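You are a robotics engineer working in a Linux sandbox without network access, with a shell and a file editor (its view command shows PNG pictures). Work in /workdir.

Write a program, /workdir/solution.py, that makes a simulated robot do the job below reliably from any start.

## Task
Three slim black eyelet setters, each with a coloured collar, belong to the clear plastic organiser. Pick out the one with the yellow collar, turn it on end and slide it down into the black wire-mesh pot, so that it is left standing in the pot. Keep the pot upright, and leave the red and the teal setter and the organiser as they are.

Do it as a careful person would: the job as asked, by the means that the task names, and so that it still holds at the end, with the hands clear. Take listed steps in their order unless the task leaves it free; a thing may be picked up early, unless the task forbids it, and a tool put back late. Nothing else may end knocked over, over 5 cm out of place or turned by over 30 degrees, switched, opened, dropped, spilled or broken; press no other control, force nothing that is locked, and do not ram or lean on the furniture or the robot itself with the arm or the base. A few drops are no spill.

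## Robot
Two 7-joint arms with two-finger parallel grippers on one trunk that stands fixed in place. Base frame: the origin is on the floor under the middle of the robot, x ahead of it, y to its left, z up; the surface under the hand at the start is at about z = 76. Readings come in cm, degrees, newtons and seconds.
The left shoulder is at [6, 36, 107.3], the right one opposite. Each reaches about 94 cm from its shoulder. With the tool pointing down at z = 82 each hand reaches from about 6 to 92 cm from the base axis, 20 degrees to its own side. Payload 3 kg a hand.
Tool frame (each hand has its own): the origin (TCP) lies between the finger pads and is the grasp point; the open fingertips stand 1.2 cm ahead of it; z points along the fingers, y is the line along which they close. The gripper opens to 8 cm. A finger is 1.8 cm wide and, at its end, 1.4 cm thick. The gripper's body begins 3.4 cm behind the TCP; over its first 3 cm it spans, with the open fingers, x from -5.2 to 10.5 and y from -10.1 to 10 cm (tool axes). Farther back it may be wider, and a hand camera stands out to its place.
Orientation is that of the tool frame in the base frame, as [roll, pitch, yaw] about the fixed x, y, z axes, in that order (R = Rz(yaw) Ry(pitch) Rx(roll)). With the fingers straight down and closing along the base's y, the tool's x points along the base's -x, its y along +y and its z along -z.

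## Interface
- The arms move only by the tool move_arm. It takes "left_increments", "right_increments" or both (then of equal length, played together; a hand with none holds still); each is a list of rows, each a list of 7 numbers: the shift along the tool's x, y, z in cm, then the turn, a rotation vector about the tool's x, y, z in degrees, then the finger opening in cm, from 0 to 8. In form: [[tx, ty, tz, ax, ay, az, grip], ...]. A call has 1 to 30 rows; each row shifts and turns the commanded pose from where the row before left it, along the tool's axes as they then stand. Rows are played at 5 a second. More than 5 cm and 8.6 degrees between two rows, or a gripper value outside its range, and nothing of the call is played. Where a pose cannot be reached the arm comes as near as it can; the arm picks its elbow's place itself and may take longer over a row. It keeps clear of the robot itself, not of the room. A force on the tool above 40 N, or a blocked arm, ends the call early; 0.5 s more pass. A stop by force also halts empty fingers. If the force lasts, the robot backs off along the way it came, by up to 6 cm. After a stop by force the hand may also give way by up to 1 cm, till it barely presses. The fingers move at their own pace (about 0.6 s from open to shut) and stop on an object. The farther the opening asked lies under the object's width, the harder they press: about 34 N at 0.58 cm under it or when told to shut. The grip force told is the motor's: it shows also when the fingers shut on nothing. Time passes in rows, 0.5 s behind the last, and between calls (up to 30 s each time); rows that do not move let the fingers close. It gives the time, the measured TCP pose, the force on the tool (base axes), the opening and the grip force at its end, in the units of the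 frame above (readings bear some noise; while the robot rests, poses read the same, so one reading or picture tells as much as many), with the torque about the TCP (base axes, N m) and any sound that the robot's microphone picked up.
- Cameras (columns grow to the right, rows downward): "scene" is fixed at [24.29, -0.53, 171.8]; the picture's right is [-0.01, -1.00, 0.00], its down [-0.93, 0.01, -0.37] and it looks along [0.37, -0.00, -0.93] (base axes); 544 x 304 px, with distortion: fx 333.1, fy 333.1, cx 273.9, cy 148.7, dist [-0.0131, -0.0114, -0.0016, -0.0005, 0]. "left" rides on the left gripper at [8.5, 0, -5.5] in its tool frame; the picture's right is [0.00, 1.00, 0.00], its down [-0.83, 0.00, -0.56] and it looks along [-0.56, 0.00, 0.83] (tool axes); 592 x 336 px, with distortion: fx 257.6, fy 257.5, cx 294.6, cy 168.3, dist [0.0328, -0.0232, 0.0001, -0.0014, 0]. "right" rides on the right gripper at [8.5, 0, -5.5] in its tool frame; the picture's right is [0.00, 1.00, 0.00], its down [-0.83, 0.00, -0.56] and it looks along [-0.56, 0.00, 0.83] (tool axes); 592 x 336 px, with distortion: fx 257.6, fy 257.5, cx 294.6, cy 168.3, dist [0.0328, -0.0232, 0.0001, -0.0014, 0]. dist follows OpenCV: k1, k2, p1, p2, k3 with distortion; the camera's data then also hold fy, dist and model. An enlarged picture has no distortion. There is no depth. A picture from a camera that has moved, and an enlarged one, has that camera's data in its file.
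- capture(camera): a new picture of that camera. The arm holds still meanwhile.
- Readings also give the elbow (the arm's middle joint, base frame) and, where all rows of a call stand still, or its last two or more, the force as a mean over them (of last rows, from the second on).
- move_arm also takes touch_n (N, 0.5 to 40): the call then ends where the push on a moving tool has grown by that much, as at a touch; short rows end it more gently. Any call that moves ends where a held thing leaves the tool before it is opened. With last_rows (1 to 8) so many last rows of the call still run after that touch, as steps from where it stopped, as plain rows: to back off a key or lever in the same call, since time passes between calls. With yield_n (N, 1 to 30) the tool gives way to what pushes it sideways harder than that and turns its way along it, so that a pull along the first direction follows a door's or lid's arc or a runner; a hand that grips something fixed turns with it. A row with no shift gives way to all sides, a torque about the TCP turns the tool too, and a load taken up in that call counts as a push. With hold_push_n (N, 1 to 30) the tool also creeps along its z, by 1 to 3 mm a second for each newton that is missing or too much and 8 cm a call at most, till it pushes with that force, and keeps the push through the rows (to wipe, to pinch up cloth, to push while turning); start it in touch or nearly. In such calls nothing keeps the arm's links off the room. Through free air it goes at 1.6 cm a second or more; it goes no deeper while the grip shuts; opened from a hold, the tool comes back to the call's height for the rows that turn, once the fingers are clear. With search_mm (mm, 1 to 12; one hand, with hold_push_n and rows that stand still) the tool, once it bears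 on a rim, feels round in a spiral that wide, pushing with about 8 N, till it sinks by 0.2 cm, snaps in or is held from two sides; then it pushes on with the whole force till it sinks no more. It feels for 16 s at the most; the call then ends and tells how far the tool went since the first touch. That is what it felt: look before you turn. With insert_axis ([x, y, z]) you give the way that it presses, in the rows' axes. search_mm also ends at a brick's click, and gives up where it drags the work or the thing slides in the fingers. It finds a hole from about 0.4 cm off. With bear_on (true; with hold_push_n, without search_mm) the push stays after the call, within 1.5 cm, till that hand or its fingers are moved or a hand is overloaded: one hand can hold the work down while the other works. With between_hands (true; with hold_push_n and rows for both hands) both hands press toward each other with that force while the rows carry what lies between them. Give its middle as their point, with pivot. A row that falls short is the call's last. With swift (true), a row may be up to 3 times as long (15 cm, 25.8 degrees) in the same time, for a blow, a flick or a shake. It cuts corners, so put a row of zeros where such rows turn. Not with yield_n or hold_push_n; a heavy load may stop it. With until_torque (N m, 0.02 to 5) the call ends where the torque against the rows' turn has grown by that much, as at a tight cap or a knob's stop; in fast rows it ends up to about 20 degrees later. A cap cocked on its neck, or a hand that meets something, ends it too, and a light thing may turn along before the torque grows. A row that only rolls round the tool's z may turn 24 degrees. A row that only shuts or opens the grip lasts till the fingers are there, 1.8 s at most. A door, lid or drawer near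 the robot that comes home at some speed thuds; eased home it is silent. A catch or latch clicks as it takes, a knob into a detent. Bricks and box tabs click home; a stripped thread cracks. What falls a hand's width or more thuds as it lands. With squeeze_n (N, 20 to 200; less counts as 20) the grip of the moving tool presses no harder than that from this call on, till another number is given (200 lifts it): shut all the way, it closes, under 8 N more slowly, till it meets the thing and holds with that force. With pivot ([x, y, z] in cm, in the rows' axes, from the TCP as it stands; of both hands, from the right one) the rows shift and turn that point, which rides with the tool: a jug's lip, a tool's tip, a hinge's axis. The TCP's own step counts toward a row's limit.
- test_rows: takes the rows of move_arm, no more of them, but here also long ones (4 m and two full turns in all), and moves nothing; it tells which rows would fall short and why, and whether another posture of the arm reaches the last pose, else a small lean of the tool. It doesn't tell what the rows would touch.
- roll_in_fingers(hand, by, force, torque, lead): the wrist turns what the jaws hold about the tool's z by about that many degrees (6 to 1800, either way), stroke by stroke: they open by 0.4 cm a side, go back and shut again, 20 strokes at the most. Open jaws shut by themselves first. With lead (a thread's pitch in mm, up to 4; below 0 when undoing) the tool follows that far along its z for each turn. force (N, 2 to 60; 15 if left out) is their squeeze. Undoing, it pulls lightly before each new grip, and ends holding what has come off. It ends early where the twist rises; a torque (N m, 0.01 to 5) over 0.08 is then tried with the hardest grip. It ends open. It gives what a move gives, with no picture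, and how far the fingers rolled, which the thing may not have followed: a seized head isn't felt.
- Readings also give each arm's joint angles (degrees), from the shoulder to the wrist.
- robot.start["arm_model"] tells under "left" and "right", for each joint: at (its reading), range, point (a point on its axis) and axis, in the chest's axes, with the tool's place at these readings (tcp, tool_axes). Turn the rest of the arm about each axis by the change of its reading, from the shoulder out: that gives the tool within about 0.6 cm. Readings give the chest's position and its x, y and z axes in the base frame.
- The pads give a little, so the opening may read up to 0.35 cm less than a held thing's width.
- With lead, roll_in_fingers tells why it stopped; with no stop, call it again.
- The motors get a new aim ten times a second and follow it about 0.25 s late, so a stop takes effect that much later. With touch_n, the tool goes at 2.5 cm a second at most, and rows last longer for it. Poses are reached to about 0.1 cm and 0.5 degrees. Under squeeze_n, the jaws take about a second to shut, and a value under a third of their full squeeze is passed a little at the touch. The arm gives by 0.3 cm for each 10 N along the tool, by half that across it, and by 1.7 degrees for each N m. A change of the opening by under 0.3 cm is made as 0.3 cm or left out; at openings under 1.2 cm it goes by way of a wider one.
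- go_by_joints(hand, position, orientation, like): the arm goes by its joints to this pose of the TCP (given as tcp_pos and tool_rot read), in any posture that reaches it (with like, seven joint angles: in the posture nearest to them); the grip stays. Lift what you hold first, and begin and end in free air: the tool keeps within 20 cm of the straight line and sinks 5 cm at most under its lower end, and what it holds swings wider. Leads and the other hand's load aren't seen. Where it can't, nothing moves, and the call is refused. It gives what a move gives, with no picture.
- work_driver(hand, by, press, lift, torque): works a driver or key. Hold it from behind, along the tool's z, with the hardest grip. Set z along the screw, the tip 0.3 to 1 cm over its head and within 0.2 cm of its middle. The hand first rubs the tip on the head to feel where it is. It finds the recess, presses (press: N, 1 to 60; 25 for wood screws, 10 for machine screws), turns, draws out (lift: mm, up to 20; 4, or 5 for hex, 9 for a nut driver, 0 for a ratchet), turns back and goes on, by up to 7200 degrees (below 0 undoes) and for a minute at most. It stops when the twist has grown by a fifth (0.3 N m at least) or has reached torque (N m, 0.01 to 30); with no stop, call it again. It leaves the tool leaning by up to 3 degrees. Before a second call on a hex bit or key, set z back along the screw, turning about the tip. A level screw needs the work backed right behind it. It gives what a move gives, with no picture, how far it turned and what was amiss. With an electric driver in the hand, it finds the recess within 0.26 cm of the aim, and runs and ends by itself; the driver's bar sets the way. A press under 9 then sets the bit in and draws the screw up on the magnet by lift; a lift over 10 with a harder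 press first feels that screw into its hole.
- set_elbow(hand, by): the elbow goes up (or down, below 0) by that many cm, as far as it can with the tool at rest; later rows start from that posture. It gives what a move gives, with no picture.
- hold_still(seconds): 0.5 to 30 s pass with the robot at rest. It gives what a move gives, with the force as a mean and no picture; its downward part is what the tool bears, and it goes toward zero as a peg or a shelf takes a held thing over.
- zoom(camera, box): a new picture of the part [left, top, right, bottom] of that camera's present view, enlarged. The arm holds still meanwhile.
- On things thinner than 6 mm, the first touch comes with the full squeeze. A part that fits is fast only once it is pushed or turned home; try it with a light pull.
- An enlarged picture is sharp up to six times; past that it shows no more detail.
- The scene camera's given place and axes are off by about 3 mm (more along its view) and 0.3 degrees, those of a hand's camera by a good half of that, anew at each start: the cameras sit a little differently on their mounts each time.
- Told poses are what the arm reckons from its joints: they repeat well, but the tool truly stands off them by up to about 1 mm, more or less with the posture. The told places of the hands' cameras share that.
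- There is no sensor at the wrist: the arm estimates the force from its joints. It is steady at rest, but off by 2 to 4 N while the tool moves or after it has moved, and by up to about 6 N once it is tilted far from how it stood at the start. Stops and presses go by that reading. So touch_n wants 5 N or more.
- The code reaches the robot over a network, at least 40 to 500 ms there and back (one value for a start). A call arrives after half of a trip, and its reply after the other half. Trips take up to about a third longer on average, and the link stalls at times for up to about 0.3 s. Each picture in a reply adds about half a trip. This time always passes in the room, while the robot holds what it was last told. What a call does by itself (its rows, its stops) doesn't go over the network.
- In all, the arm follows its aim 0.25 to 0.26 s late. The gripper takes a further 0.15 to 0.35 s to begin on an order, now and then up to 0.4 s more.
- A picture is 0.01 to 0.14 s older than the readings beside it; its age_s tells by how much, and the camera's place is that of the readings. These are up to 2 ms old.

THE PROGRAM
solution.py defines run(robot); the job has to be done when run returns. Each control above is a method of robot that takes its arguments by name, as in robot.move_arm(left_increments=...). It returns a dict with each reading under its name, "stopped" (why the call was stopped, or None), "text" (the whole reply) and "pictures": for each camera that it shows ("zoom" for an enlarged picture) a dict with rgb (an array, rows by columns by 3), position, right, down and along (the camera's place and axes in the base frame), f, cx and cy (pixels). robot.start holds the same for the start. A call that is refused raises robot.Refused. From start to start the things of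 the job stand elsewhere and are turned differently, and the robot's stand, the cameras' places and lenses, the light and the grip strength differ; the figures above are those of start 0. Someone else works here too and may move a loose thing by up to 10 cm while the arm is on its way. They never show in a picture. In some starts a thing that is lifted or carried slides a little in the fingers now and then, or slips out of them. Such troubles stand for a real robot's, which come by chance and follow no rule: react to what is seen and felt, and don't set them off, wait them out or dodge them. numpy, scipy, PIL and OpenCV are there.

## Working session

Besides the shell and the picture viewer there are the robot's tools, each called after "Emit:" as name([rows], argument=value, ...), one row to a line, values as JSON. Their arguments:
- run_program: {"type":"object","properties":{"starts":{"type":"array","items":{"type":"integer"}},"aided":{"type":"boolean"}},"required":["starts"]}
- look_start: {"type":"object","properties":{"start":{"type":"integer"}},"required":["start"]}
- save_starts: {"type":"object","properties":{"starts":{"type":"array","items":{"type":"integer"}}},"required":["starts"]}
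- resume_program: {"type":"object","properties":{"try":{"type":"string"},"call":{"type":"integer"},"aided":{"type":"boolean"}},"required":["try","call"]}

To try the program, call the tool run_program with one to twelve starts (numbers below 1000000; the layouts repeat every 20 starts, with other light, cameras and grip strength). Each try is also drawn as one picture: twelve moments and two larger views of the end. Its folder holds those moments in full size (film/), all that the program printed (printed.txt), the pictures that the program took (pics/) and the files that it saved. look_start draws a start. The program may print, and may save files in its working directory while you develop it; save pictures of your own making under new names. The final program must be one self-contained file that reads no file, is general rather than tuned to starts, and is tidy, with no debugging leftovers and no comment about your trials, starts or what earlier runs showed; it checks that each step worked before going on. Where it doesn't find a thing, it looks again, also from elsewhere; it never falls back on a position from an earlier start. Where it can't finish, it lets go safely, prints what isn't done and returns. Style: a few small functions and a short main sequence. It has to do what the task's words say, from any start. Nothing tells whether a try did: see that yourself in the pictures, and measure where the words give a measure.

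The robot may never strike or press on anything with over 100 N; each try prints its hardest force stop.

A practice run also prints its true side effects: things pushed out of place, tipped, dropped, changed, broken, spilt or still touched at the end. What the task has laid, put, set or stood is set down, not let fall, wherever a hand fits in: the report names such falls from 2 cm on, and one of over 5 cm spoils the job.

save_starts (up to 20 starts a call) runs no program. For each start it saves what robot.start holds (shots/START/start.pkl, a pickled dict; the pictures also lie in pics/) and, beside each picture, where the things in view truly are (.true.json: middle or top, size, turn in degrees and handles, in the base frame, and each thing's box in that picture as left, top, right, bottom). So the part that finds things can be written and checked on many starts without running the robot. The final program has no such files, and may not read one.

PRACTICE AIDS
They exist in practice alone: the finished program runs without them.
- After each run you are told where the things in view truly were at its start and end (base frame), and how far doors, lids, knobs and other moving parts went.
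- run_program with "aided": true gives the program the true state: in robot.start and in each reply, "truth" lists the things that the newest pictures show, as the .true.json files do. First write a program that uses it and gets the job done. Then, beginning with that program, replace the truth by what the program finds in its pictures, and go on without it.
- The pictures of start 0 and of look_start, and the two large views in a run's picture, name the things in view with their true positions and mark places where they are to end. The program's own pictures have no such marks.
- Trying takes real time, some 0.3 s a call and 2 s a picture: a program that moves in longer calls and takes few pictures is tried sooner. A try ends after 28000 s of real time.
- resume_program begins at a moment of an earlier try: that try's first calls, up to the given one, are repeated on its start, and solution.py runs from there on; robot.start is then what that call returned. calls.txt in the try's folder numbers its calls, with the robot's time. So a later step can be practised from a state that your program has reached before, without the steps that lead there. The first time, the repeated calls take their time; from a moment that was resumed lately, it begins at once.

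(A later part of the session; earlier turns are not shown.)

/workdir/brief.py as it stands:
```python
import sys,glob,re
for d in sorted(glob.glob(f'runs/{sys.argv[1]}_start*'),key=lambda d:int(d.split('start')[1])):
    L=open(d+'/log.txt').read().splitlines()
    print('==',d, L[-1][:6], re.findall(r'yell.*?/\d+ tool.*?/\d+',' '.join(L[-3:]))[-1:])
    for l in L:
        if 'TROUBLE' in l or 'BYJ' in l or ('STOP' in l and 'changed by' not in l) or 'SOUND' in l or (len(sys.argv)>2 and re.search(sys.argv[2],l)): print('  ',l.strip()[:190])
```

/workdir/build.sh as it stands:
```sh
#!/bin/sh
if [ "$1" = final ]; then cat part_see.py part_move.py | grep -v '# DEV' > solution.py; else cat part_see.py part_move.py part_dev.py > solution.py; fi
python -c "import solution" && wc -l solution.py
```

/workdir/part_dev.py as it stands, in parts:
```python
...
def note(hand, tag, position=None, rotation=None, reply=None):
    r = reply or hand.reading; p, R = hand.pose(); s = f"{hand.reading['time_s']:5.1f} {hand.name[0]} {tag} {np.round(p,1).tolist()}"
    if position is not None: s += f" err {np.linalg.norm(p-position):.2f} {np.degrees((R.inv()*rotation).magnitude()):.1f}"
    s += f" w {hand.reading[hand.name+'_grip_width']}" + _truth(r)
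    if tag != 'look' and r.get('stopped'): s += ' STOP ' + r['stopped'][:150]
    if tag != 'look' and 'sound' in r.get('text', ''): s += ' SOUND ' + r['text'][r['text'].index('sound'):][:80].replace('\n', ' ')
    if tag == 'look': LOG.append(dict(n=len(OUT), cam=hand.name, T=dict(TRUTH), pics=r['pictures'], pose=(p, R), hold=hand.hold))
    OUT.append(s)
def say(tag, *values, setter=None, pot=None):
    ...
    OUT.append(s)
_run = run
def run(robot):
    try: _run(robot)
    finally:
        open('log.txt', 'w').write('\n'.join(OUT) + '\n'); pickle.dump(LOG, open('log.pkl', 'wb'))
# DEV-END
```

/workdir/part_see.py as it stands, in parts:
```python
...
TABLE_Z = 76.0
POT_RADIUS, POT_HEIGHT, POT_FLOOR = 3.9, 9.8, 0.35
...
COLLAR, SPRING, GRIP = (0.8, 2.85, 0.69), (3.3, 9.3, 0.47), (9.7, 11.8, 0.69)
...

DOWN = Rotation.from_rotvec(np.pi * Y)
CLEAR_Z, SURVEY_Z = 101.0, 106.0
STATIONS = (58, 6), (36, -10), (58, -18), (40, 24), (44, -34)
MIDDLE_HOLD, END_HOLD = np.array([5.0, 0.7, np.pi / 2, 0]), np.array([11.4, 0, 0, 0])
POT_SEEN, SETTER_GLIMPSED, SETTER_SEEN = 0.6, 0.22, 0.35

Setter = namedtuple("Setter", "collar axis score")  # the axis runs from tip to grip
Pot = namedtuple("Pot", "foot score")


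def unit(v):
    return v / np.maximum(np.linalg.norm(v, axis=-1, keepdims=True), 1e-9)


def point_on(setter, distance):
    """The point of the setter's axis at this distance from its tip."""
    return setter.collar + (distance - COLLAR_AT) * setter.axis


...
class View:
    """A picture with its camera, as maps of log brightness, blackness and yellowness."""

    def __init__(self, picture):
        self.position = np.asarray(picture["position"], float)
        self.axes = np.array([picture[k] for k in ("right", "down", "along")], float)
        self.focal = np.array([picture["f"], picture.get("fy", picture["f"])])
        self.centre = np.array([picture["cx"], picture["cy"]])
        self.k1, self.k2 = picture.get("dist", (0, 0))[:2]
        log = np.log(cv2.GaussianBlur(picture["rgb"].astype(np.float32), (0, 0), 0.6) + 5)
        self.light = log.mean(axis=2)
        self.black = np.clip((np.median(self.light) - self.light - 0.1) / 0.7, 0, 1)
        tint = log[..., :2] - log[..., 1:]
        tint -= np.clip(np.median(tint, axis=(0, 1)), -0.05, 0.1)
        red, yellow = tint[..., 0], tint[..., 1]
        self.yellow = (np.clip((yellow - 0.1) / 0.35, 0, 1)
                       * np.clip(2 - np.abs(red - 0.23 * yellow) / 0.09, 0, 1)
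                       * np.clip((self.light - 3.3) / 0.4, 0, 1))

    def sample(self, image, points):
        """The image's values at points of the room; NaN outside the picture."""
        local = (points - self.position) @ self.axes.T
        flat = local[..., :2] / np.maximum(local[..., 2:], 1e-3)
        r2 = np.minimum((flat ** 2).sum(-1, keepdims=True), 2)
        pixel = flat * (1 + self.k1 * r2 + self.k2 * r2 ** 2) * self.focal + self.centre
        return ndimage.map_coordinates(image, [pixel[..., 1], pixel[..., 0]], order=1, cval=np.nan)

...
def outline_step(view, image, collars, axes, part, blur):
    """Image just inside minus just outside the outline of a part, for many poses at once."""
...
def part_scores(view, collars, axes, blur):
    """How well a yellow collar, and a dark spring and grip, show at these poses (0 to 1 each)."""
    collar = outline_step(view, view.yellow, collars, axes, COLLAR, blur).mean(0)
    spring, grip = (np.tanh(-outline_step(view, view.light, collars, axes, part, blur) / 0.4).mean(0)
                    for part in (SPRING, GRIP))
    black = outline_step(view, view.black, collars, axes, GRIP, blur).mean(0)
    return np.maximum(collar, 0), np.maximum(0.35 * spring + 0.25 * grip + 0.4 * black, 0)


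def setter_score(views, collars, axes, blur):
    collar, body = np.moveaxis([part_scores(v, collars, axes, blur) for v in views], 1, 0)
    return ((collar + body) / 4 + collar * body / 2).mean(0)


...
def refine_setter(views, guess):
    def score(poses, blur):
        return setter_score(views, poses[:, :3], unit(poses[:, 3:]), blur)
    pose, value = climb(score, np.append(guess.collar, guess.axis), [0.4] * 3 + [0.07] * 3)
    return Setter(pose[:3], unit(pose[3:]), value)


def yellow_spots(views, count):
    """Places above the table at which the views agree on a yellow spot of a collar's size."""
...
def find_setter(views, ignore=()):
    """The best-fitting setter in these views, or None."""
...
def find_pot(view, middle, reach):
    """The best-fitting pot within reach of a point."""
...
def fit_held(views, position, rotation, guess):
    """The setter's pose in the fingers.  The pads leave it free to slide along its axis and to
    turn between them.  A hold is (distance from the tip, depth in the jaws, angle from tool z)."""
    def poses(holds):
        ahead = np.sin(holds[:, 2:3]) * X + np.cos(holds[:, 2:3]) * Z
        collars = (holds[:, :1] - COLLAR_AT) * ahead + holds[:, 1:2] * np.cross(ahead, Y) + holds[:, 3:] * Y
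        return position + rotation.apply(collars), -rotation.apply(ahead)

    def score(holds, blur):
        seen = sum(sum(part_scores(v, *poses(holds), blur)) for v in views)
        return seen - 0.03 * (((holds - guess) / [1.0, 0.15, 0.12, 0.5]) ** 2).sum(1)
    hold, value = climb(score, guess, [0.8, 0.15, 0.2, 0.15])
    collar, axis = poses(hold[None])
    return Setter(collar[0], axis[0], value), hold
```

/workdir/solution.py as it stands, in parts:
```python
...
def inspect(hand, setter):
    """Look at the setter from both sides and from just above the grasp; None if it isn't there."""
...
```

View /workdir/v/a.png

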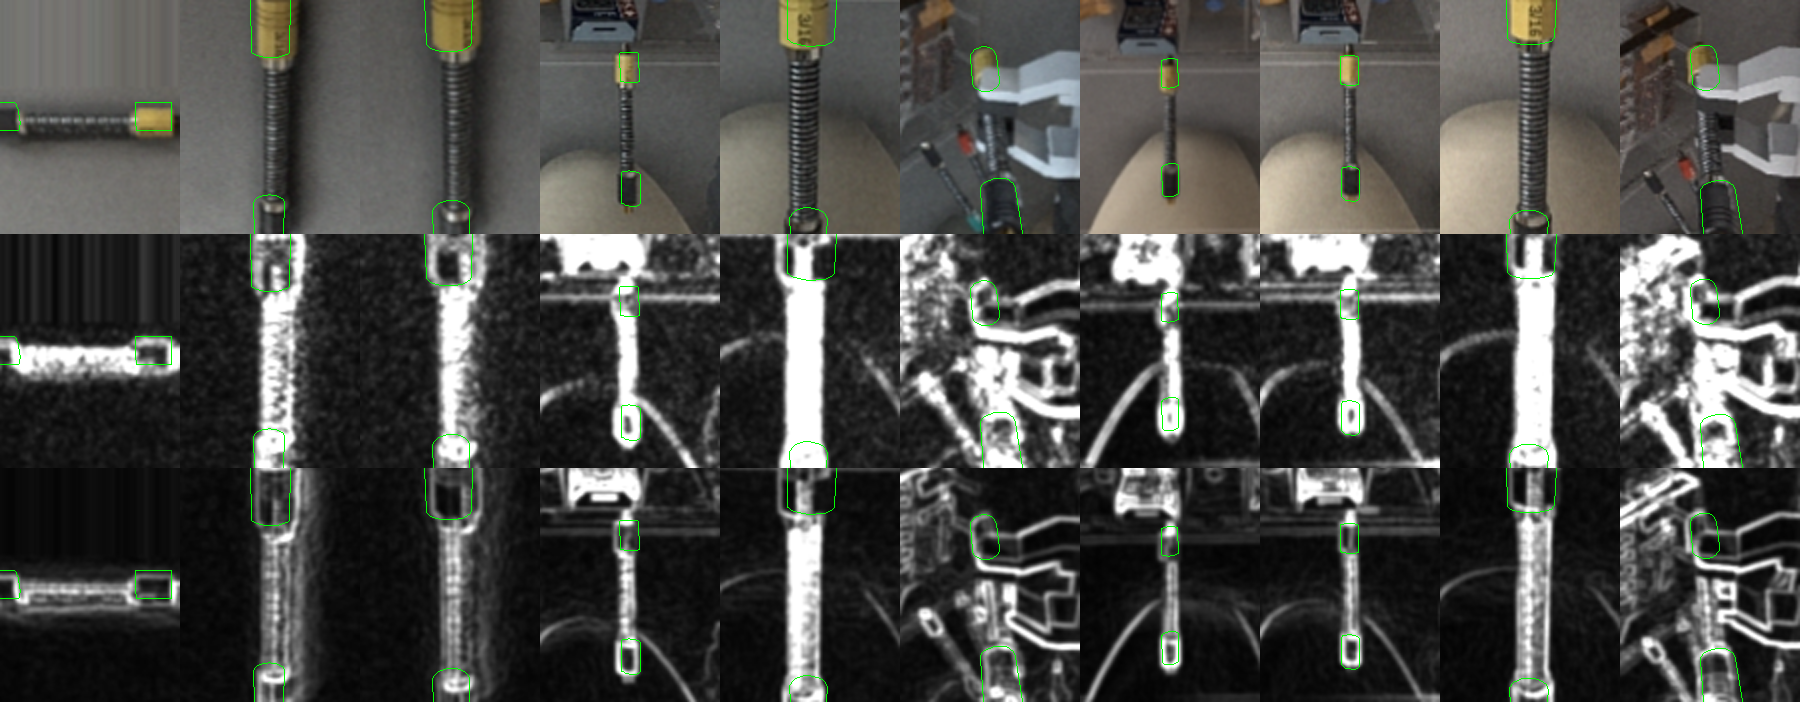

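```bash
cd /workdir && python - <<'EOF'
s=open('part_see.py').read()
s=s.replace("as maps of log brightness, blackness and yellowness.","as maps of log brightness, blackness, texture and yellowness.")
s=s.replace('''        tint = log[..., :2] - log[..., 1:]
''','''        detail = np.abs(self.light - cv2.GaussianBlur(self.light, (0, 0), 1.2))
        self.texture = np.tanh(cv2.GaussianBlur(detail, (0, 0), 1.0) / 0.1)
        tint = log[..., :2] - log[..., 1:]
''')
s=s.replace('''    return np.maximum(collar, 0), np.maximum(0.35 * spring + 0.25 * grip + 0.4 * black, 0)''','''    coils = outline_step(view, view.texture, collars, axes, SPRING, blur + 0.3).mean(0)
    return np.maximum(collar, 0), np.maximum(0.15 * spring + 0.45 * coils + 0.2 * grip + 0.3 * black, 0)''')
a=s.index("DOWN = "); b=s.index("Setter = namedtuple")
s=s[:a]+'''DOWN = Rotation.from_rotvec(np.pi * Y)
CLEAR_Z, SURVEY_Z = 100.0, 106.0
STATIONS = (58, 6), (36, -10), (37, 20), (58, -20), (44, -34), (58, 30)
POT_SEEN, SETTER_GLIMPSED, SETTER_SEEN = 0.6, 0.25, 0.38

# A hold is the distance from the tip, the depth in the jaws, the angle from the tool's z
# to the tip and the offset sideways.
MIDDLE_HOLD, END_HOLD = np.array([5.0, 0.7, np.pi / 2, 0]), np.array([11.2, 0, 0, 0])
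# Ways to pick the setter up, best first: distance from the tip, lean of the hand toward
# the tip, lean sideways, and whether the camera is on the tip's side (1) or the grip's (-1).
GRASPS = ((5, 0, 0, 1), (5, 0, 0.13, 1), (5, 0, -0.13, 1), (5, -0.25, 0, 1), (5, 0.25, 0, 1),
          (7, 0, 0, -1), (10.8, -0.65, 0, 1), (1.8, 0.65, 0, -1))
# Points on the front of the gripper's body and camera, and on its fingers.
GRIPPER = np.array([[x, y, -3.4] for x in np.linspace(-5.2, 10.5, 7) for y in range(-10, 11, 2)
                    if x < 5.3 or abs(y) < 5] + [[x, y, 0] for x in (-0.9, 0.9) for y in (-3, 3)])

'''+s[b:]
s=s.replace('''    turn between them.  A hold is (distance from the tip, depth in the jaws, angle from tool z)."""''','''    turn between them."""''')
open('part_see.py','w').write(s)
EOF
cat > part_move.py <<'EOF'


# ---------------------------------------------------------------- moving

class Trouble(Exception):
    """A step did not work out."""


class Hand:
    """One arm with its fingers and its camera.  Both hands share the newest reading."""

    def __init__(self, robot, name, reading):
        self.robot, self.name, self.reading = robot, name, reading
        self.side = 1 if name == "left" else -1
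        self.opening = 8.0
        self.hold = None

    def pose(self):
        turn = Rotation.from_euler("xyz", self.reading[self.name + "_tool_rot"], degrees=True)
        return np.array(self.reading[self.name + "_tcp_pos"]), turn

    def holds(self):
        return self.opening == 0 and 0.6 < self.reading[self.name + "_grip_width"] < 1.8

    def rows(self, position, rotation, step):
        here, facing = self.pose()
        shift, turn = position - here, (facing.inv() * rotation).as_rotvec()
        count = int(min(30, 1 + max(np.linalg.norm(shift) / step, np.linalg.norm(turn) / 0.13)))
        rows = [[*(facing * Rotation.from_rotvec(turn * i / count)).inv().apply(shift / count),
                 *np.degrees(turn / count), self.opening] for i in range(count)]
        return {self.name + "_increments": np.array(rows).tolist()}

    def reaches(self, position, rotation):
        return "every row is in reach" in self.robot.test_rows(**self.rows(position, rotation, 4))["text"]

    def move(self, position, rotation, step=4.0, **options):
        """Go there in a straight line; False if the hand was stopped or fell short."""
        position, rotation = dev_before(self, position, rotation)  # DEV
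        held = self.holds()
        self.reading.update(self.robot.move_arm(**self.rows(position, rotation, step), **options))
        note(self, "move", position, rotation)  # DEV
        if held and not self.holds():
            raise Trouble("the setter slipped out of the fingers")
        return not self.reading["stopped"] and np.linalg.norm(self.pose()[0] - position) < 1

    def travel(self, position, rotation, opening=None):
        """Go there through free air, unwinding the wrist first if the straight way is out of reach."""
        if opening and not self.holds():
            self.opening = opening
        if not self.reaches(position, rotation):
            say("UNWIND")  # DEV
            self.rise()
            self.move(self.pose()[0], DOWN)
        if not self.move(position, rotation):
            raise Trouble(f"the {self.name} hand was held up ({self.reading['stopped'] or 'out of reach'})")

    def rise(self, height=CLEAR_Z):
        position, rotation = self.pose()
        if position[2] < height - 1:
            self.move(np.append(position[:2], height), rotation, step=2)

    def park(self):
        place = np.array([40, 40 * self.side, SURVEY_Z])
        if np.linalg.norm(self.pose()[0] - place) > 1:
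            self.rise()
            self.travel(place, DOWN)

    def set_fingers(self, opening):
        self.opening = opening
        self.reading.update(self.robot.move_arm(**{self.name + "_increments": [[0] * 6 + [opening]] * 2}))
        note(self, "fingers")  # DEV

    def look(self):
        reply = self.robot.capture(camera=self.name)  # DEV
        note(self, "look", reply=reply)  # DEV
        return View(reply["pictures"][self.name])  # DEV
        return View(self.robot.capture(camera=self.name)["pictures"][self.name])


def holding_pose(tip, ahead, across, hold):
    """The tool pose for a setter that is held so, has its tip here and points ahead,
    with the fingers closing along across."""
    distance, depth, angle, aside = hold
    across = unit(across)
    frame = Rotation.from_matrix(np.column_stack([np.cross(across, ahead), across, ahead]))
    return tip - frame.apply([-depth, aside, distance]), frame * Rotation.from_rotvec(-angle * Y)


def shifted(pose, offset):
    """A pose moved along its own axes."""
    return pose[0] + pose[1].apply(offset), pose[1]


def grasp_pose(setter, grasp):
    """The hold and the tool pose for picking the setter up in one of the GRASPS."""
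    distance, lean, roll, flip = grasp
    angle = np.pi / 2 - 0.2 * np.arcsin(setter.axis[2]) + lean
    hold = np.array([distance, flip * MIDDLE_HOLD[1], flip * angle, 0])
    across = Rotation.from_rotvec(roll * setter.axis).apply(flip * np.cross(Z, setter.axis))
    return hold, holding_pose(point_on(setter, 0), -setter.axis, across, hold)


def is_clear(pose, pot):
    """Whether the gripper keeps off the table and the pot on its way into this pose."""
    points = np.vstack([shifted(pose, GRIPPER - back * Z)[0] for back in (0, 3, 6, 9)]) - pot.foot
    beside = np.hypot(points[:, 0], points[:, 1]) > POT_RADIUS + 0.7
    return np.all(points[:, 2] > np.where(beside, 0.3, POT_HEIGHT + 0.5))


def open_place(pot, height):
    """A point over the bare front of the table, well to the left of the pot."""
    return np.array([46, np.clip(pot.foot[1] + 24, 4, 26), TABLE_Z + height])


# ---------------------------------------------------------------- the steps

def look_down(hands, x, y, height, spread):
    """Two views from above, taken side by side with the loaded or else the nearer hand."""
    hand, other = sorted(hands, key=lambda h: (not h.holds(), -h.side * (y + 5)))
    other.park()
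    hand.rise()
    views = []
    for aside in (spread, -spread):
        hand.travel(np.array([x, y + aside * hand.side, height]), DOWN, opening=8)
        views.append(hand.look())
    return views


def locate_pot(hands):
    for x, y in sorted(STATIONS):
        views = look_down(hands, x, y, SURVEY_Z, 8)
        pot = max((find_pot(view, view.position + 17 * X, 26) for view in views), key=lambda p: p.score)
        say("pot?", pot=pot)  # DEV
        if pot.score > POT_SEEN:
            return pot
    raise Trouble("no upright pot was found")


def locate_setter(hands):
    """Search the table and look closely at each likely place.  Gives the setter and its views."""
    tried = []
    for x, y in STATIONS:
        views = look_down(hands, x, y, SURVEY_Z, 8)
        for _ in range(2):
            guess = find_setter(views, tried)
            say("setter?", setter=guess)  # DEV
            if guess is None or guess.score < SETTER_GLIMPSED:
                break
            tried.append(guess.collar)
            x, y, _ = point_on(guess, 4)
            close = look_down(hands, min(x - 3, 76), y, CLEAR_Z - 3, 7)
            setter = find_setter(close)
            say("close", setter=setter)  # DEV
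            if setter and setter.score > SETTER_SEEN:
                return setter, close
    raise Trouble("the yellow setter was not found")


def try_grasp(hand, setter, views, grasp):
    """Look once more from just above, then take the setter.  False if something is in the way."""
    position, rotation = shifted(grasp_pose(setter, grasp)[1], -8 * Z)
    hand.travel(np.append(position[:2], max(position[2], CLEAR_Z - 3)), rotation, opening=3.0)
    hand.travel(position, rotation)
    view = hand.look()
    setter = refine_setter(views + [view, view], setter)
    say("inspect", [float(setter_score([v], setter.collar[None], setter.axis[None], 0.2)[0]) for v in views + [view]], setter=setter)  # DEV
    if setter_score([view], setter.collar[None], setter.axis[None], 0.2)[0] < SETTER_GLIMPSED:
        raise Trouble("the setter is no longer where it was")
    hand.hold, pose = grasp_pose(setter, grasp)
    hand.move(*shifted(pose, -6 * Z))
    hand.move(*pose, step=0.35, touch_n=6)
    if np.linalg.norm(hand.pose()[0] - pose[0]) < 0.5:
        hand.set_fingers(0)
    if not hand.holds():
        hand.set_fingers(3.0)
        hand.move(*shifted(pose, -8 * Z), step=2)
    hand.rise(CLEAR_Z - 5)
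    return hand.holds()


def pick_up(hands, pot):
    setter, views = locate_setter(hands)
    for grasp in GRASPS:
        pose = grasp_pose(setter, grasp)[1]
        able = [hand for hand in hands if is_clear(pose, pot) and hand.reaches(*pose)]
        say("grasp", grasp, len(able))  # DEV
        if able:
            hands[able[0] is hands[0]].park()
            if try_grasp(able[0], setter, views, grasp):
                return
    raise Trouble("the fingers could not get at the setter")


def lay_down(hand, pot):
    """Put the setter on the bare table."""
    angle = hand.hold[2]
    ahead = unit(hand.side * Y - 0.45 * max(0, 1 - abs(angle)) * Z) * ([1, -1, 1] if abs(angle) < 0.3 else 1)
    across = np.cross(ahead, Z) * (-1 if angle < -0.3 else 1)
    poses = [holding_pose(open_place(pot, h) + 6 * ahead[1] * Y, ahead, across, hand.hold) for h in (18, 3, -1)]
    hand.rise()
    hand.travel(*poses[0])
    hand.travel(*poses[1])
    hand.move(*poses[2], step=0.25, touch_n=5)
    hand.set_fingers(3.0)
    hand.rise()


def hand_over(giver, taker, pot):
    """Pass the setter on, so that it points out of the taker's fingers."""
    ahead = unit(giver.side * Y - Z)
    tip = open_place(pot, 20) + 6 * ahead
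    pose = holding_pose(tip, ahead, np.cross(ahead, Z), giver.hold)
    if giver.pose()[0][0] > 60:
        giver.travel(pose[0], giver.pose()[1])
    giver.travel(*pose)
    pose = holding_pose(tip, ahead, np.cross(X, ahead), END_HOLD)
    views = []
    for offset in ([4, -6.4 * giver.side, -4], [8, -2 * giver.side, -6]):
        taker.travel(*shifted(pose, offset), opening=4.4)
        views.append(taker.look())
    setter, giver.hold = fit_held(views, *giver.pose(), giver.hold)
    say("held", giver.hold, setter=setter)  # DEV
    taker.hold = END_HOLD
    pose = holding_pose(point_on(setter, 0), -setter.axis, np.cross(setter.axis, X), END_HOLD)
    taker.travel(*shifted(pose, -4 * Z))
    if taker.move(*pose, step=0.5, touch_n=6):
        taker.set_fingers(0)
    if not taker.holds():
        taker.set_fingers(4.4)
        taker.move(*shifted(pose, -6 * Z))
        raise Trouble("the second hand missed the setter")
    giver.set_fingers(4.0)
    giver.travel(*shifted(giver.pose(), -14 * Z))


def standing_pose(hand, foot, height):
    """The tool pose that has the setter's tip this high over the pot's floor, and the setter
    leaning a little, so that it settles against the far rim."""
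    return holding_pose(foot + 0.5 * X + (POT_FLOOR + height) * Z, -unit(Z + 0.1 * X), Y, hand.hold)


def stand_in_pot(hand, pot):
    hand.travel(hand.pose()[0] + 2 * Z, DOWN)
    for _ in range(4):
        pose = standing_pose(hand, pot.foot, POT_HEIGHT + 3)
        hand.travel(*pose)
        view = hand.look()
        setter, hand.hold = fit_held([view], *hand.pose(), END_HOLD)
        say("held", hand.hold, setter=setter)  # DEV
        pot = find_pot(view, pot.foot, 13)
        say("over", pot=pot)  # DEV
        if pot.score < POT_SEEN:
            raise Trouble("the pot is no longer where it was")
        if np.linalg.norm((standing_pose(hand, pot.foot, 0)[0] - pose[0])[:2]) < 0.7:
            break
    else:
        raise Trouble("the setter could not be brought over the pot")
    free = hand.move(*standing_pose(hand, pot.foot, 2), step=0.5, touch_n=6)
    around = find_pot(hand.look(), pot.foot, 13)
    say("around", pot=around)  # DEV
    if not free or np.linalg.norm(around.foot - pot.foot) > 1.2:
        raise Trouble("the setter did not go into the pot")
    if hand.move(*standing_pose(hand, pot.foot, -2), step=0.2, touch_n=5):
        raise Trouble("the pot's floor was not felt")
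    hand.set_fingers(2.6)
    hand.rise()
    return pot


def stands_in(hands, pot):
    """Whether the pot is seen upright, with the yellow collar down on its floor."""
    views = look_down(hands, pot.foot[0] + 3.5, pot.foot[1], CLEAR_Z + 3, 3)
    pot = find_pot(views[-1], pot.foot, 13)
    inside = [spot for spot in yellow_spots(views, 8)
              if np.linalg.norm((spot - pot.foot)[:2]) < POT_RADIUS and spot[2] < TABLE_Z + 5]
    say("verify", [s - pot.foot for s in inside], [[float(v.sample(v.yellow, s[None])[0]) for v in views] for s in inside], pot=pot)  # DEV
    return pot.score > POT_SEEN and any(all(v.sample(v.yellow, s[None]) > 0.2 for v in views) for s in inside)


def do_job(hands, pot):
    """Take the job on from wherever it stands.  True once the setter stands in the pot."""
    if not any(hand.holds() for hand in hands):
        if hands[0].hold is not None and stands_in(hands, pot):
            return True
        pick_up(hands, pot)
    hand, other = sorted(hands, key=lambda h: not h.holds())
    distance, _, angle, _ = hand.hold
    if distance < 8 and angle > 1:
        hand_over(hand, other, pot)
        hand = other
    elif abs(angle) > 0.4:
        lay_down(hand, pot)
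        return False
    return stands_in(hands, stand_in_pot(hand, pot))


def run(robot):
    reading = dict(robot.start)
    hands = Hand(robot, "left", reading), Hand(robot, "right", reading)
    note(hands[0], "look", reply=robot.start)  # DEV
    for _ in range(8):
        try:
            if do_job(hands, locate_pot(hands)):
                print("Done: the yellow setter stands in the pot.")
                return
        except (Trouble, robot.Refused) as trouble:
            print("Looking afresh:", trouble)
            say("TROUBLE", str(trouble))  # DEV
    print("Not done")
EOF
python - <<'EOF'
s=open('part_dev.py').read()
s=s.replace("_run = run\n",'''FORCE = []
def dev_before(hand, position, rotation):
    import inspect
    if FORCE and hand.holds():
        where = [f.function for f in inspect.stack()]
        p, R = hand.pose()
        if FORCE[0][0] in where and np.linalg.norm(position - p) > 14:
            _, k = FORCE.pop(0)
            k = k if k <= 1 else 1 - k / np.linalg.norm(position - p)
            mid = p + k * (position - p), R * Rotation.from_rotvec(k * (R.inv() * rotation).as_rotvec())
            rows = hand.rows(*mid, 4); key = hand.name + '_increments'
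            hand.robot.move_arm(**rows)
            hand.robot.move_arm(**{key: [[0] * 6 + [2.5]] * 3})
            hand.reading.update(hand.robot.move_arm(**{key: [[0] * 6 + [0]] * 2}))
            note(hand, 'FORCED'); raise Trouble('forced drop')
    return position, rotation
_run = run
''')
s=s.replace("    try: _run(robot)\n","    SCENARIO(robot)\n    try: _run(robot)\n")
s=s.replace("# DEV-END","def SCENARIO(robot): pass\n# DEV-END")
open('part_dev.py','w').write(s)
s=open('brief.py').read()
s=s.replace("'BYJ' in l","'UNWIND' in l or 'FORCED' in l").replace("L[-1][:6], re.findall(r'yell.*?/\\d+ tool.*?/\\d+',' '.join(L[-3:]))[-1:]","[l[:5] for l in L if l[4].isdigit()][-1], re.findall(r'yell.*?/\\d+ tool.*?/\\d+',' '.join(L[-4:]))[-1:]")
s=s.replace("l.strip()[:190]","re.sub(r'tool\\[.*?/\\d+|lid \\S+|stopped in ','',l.strip())[:140]")
open('brief.py','w').write(s)
EOF
./build.sh
```

```text
595 solution.py
```

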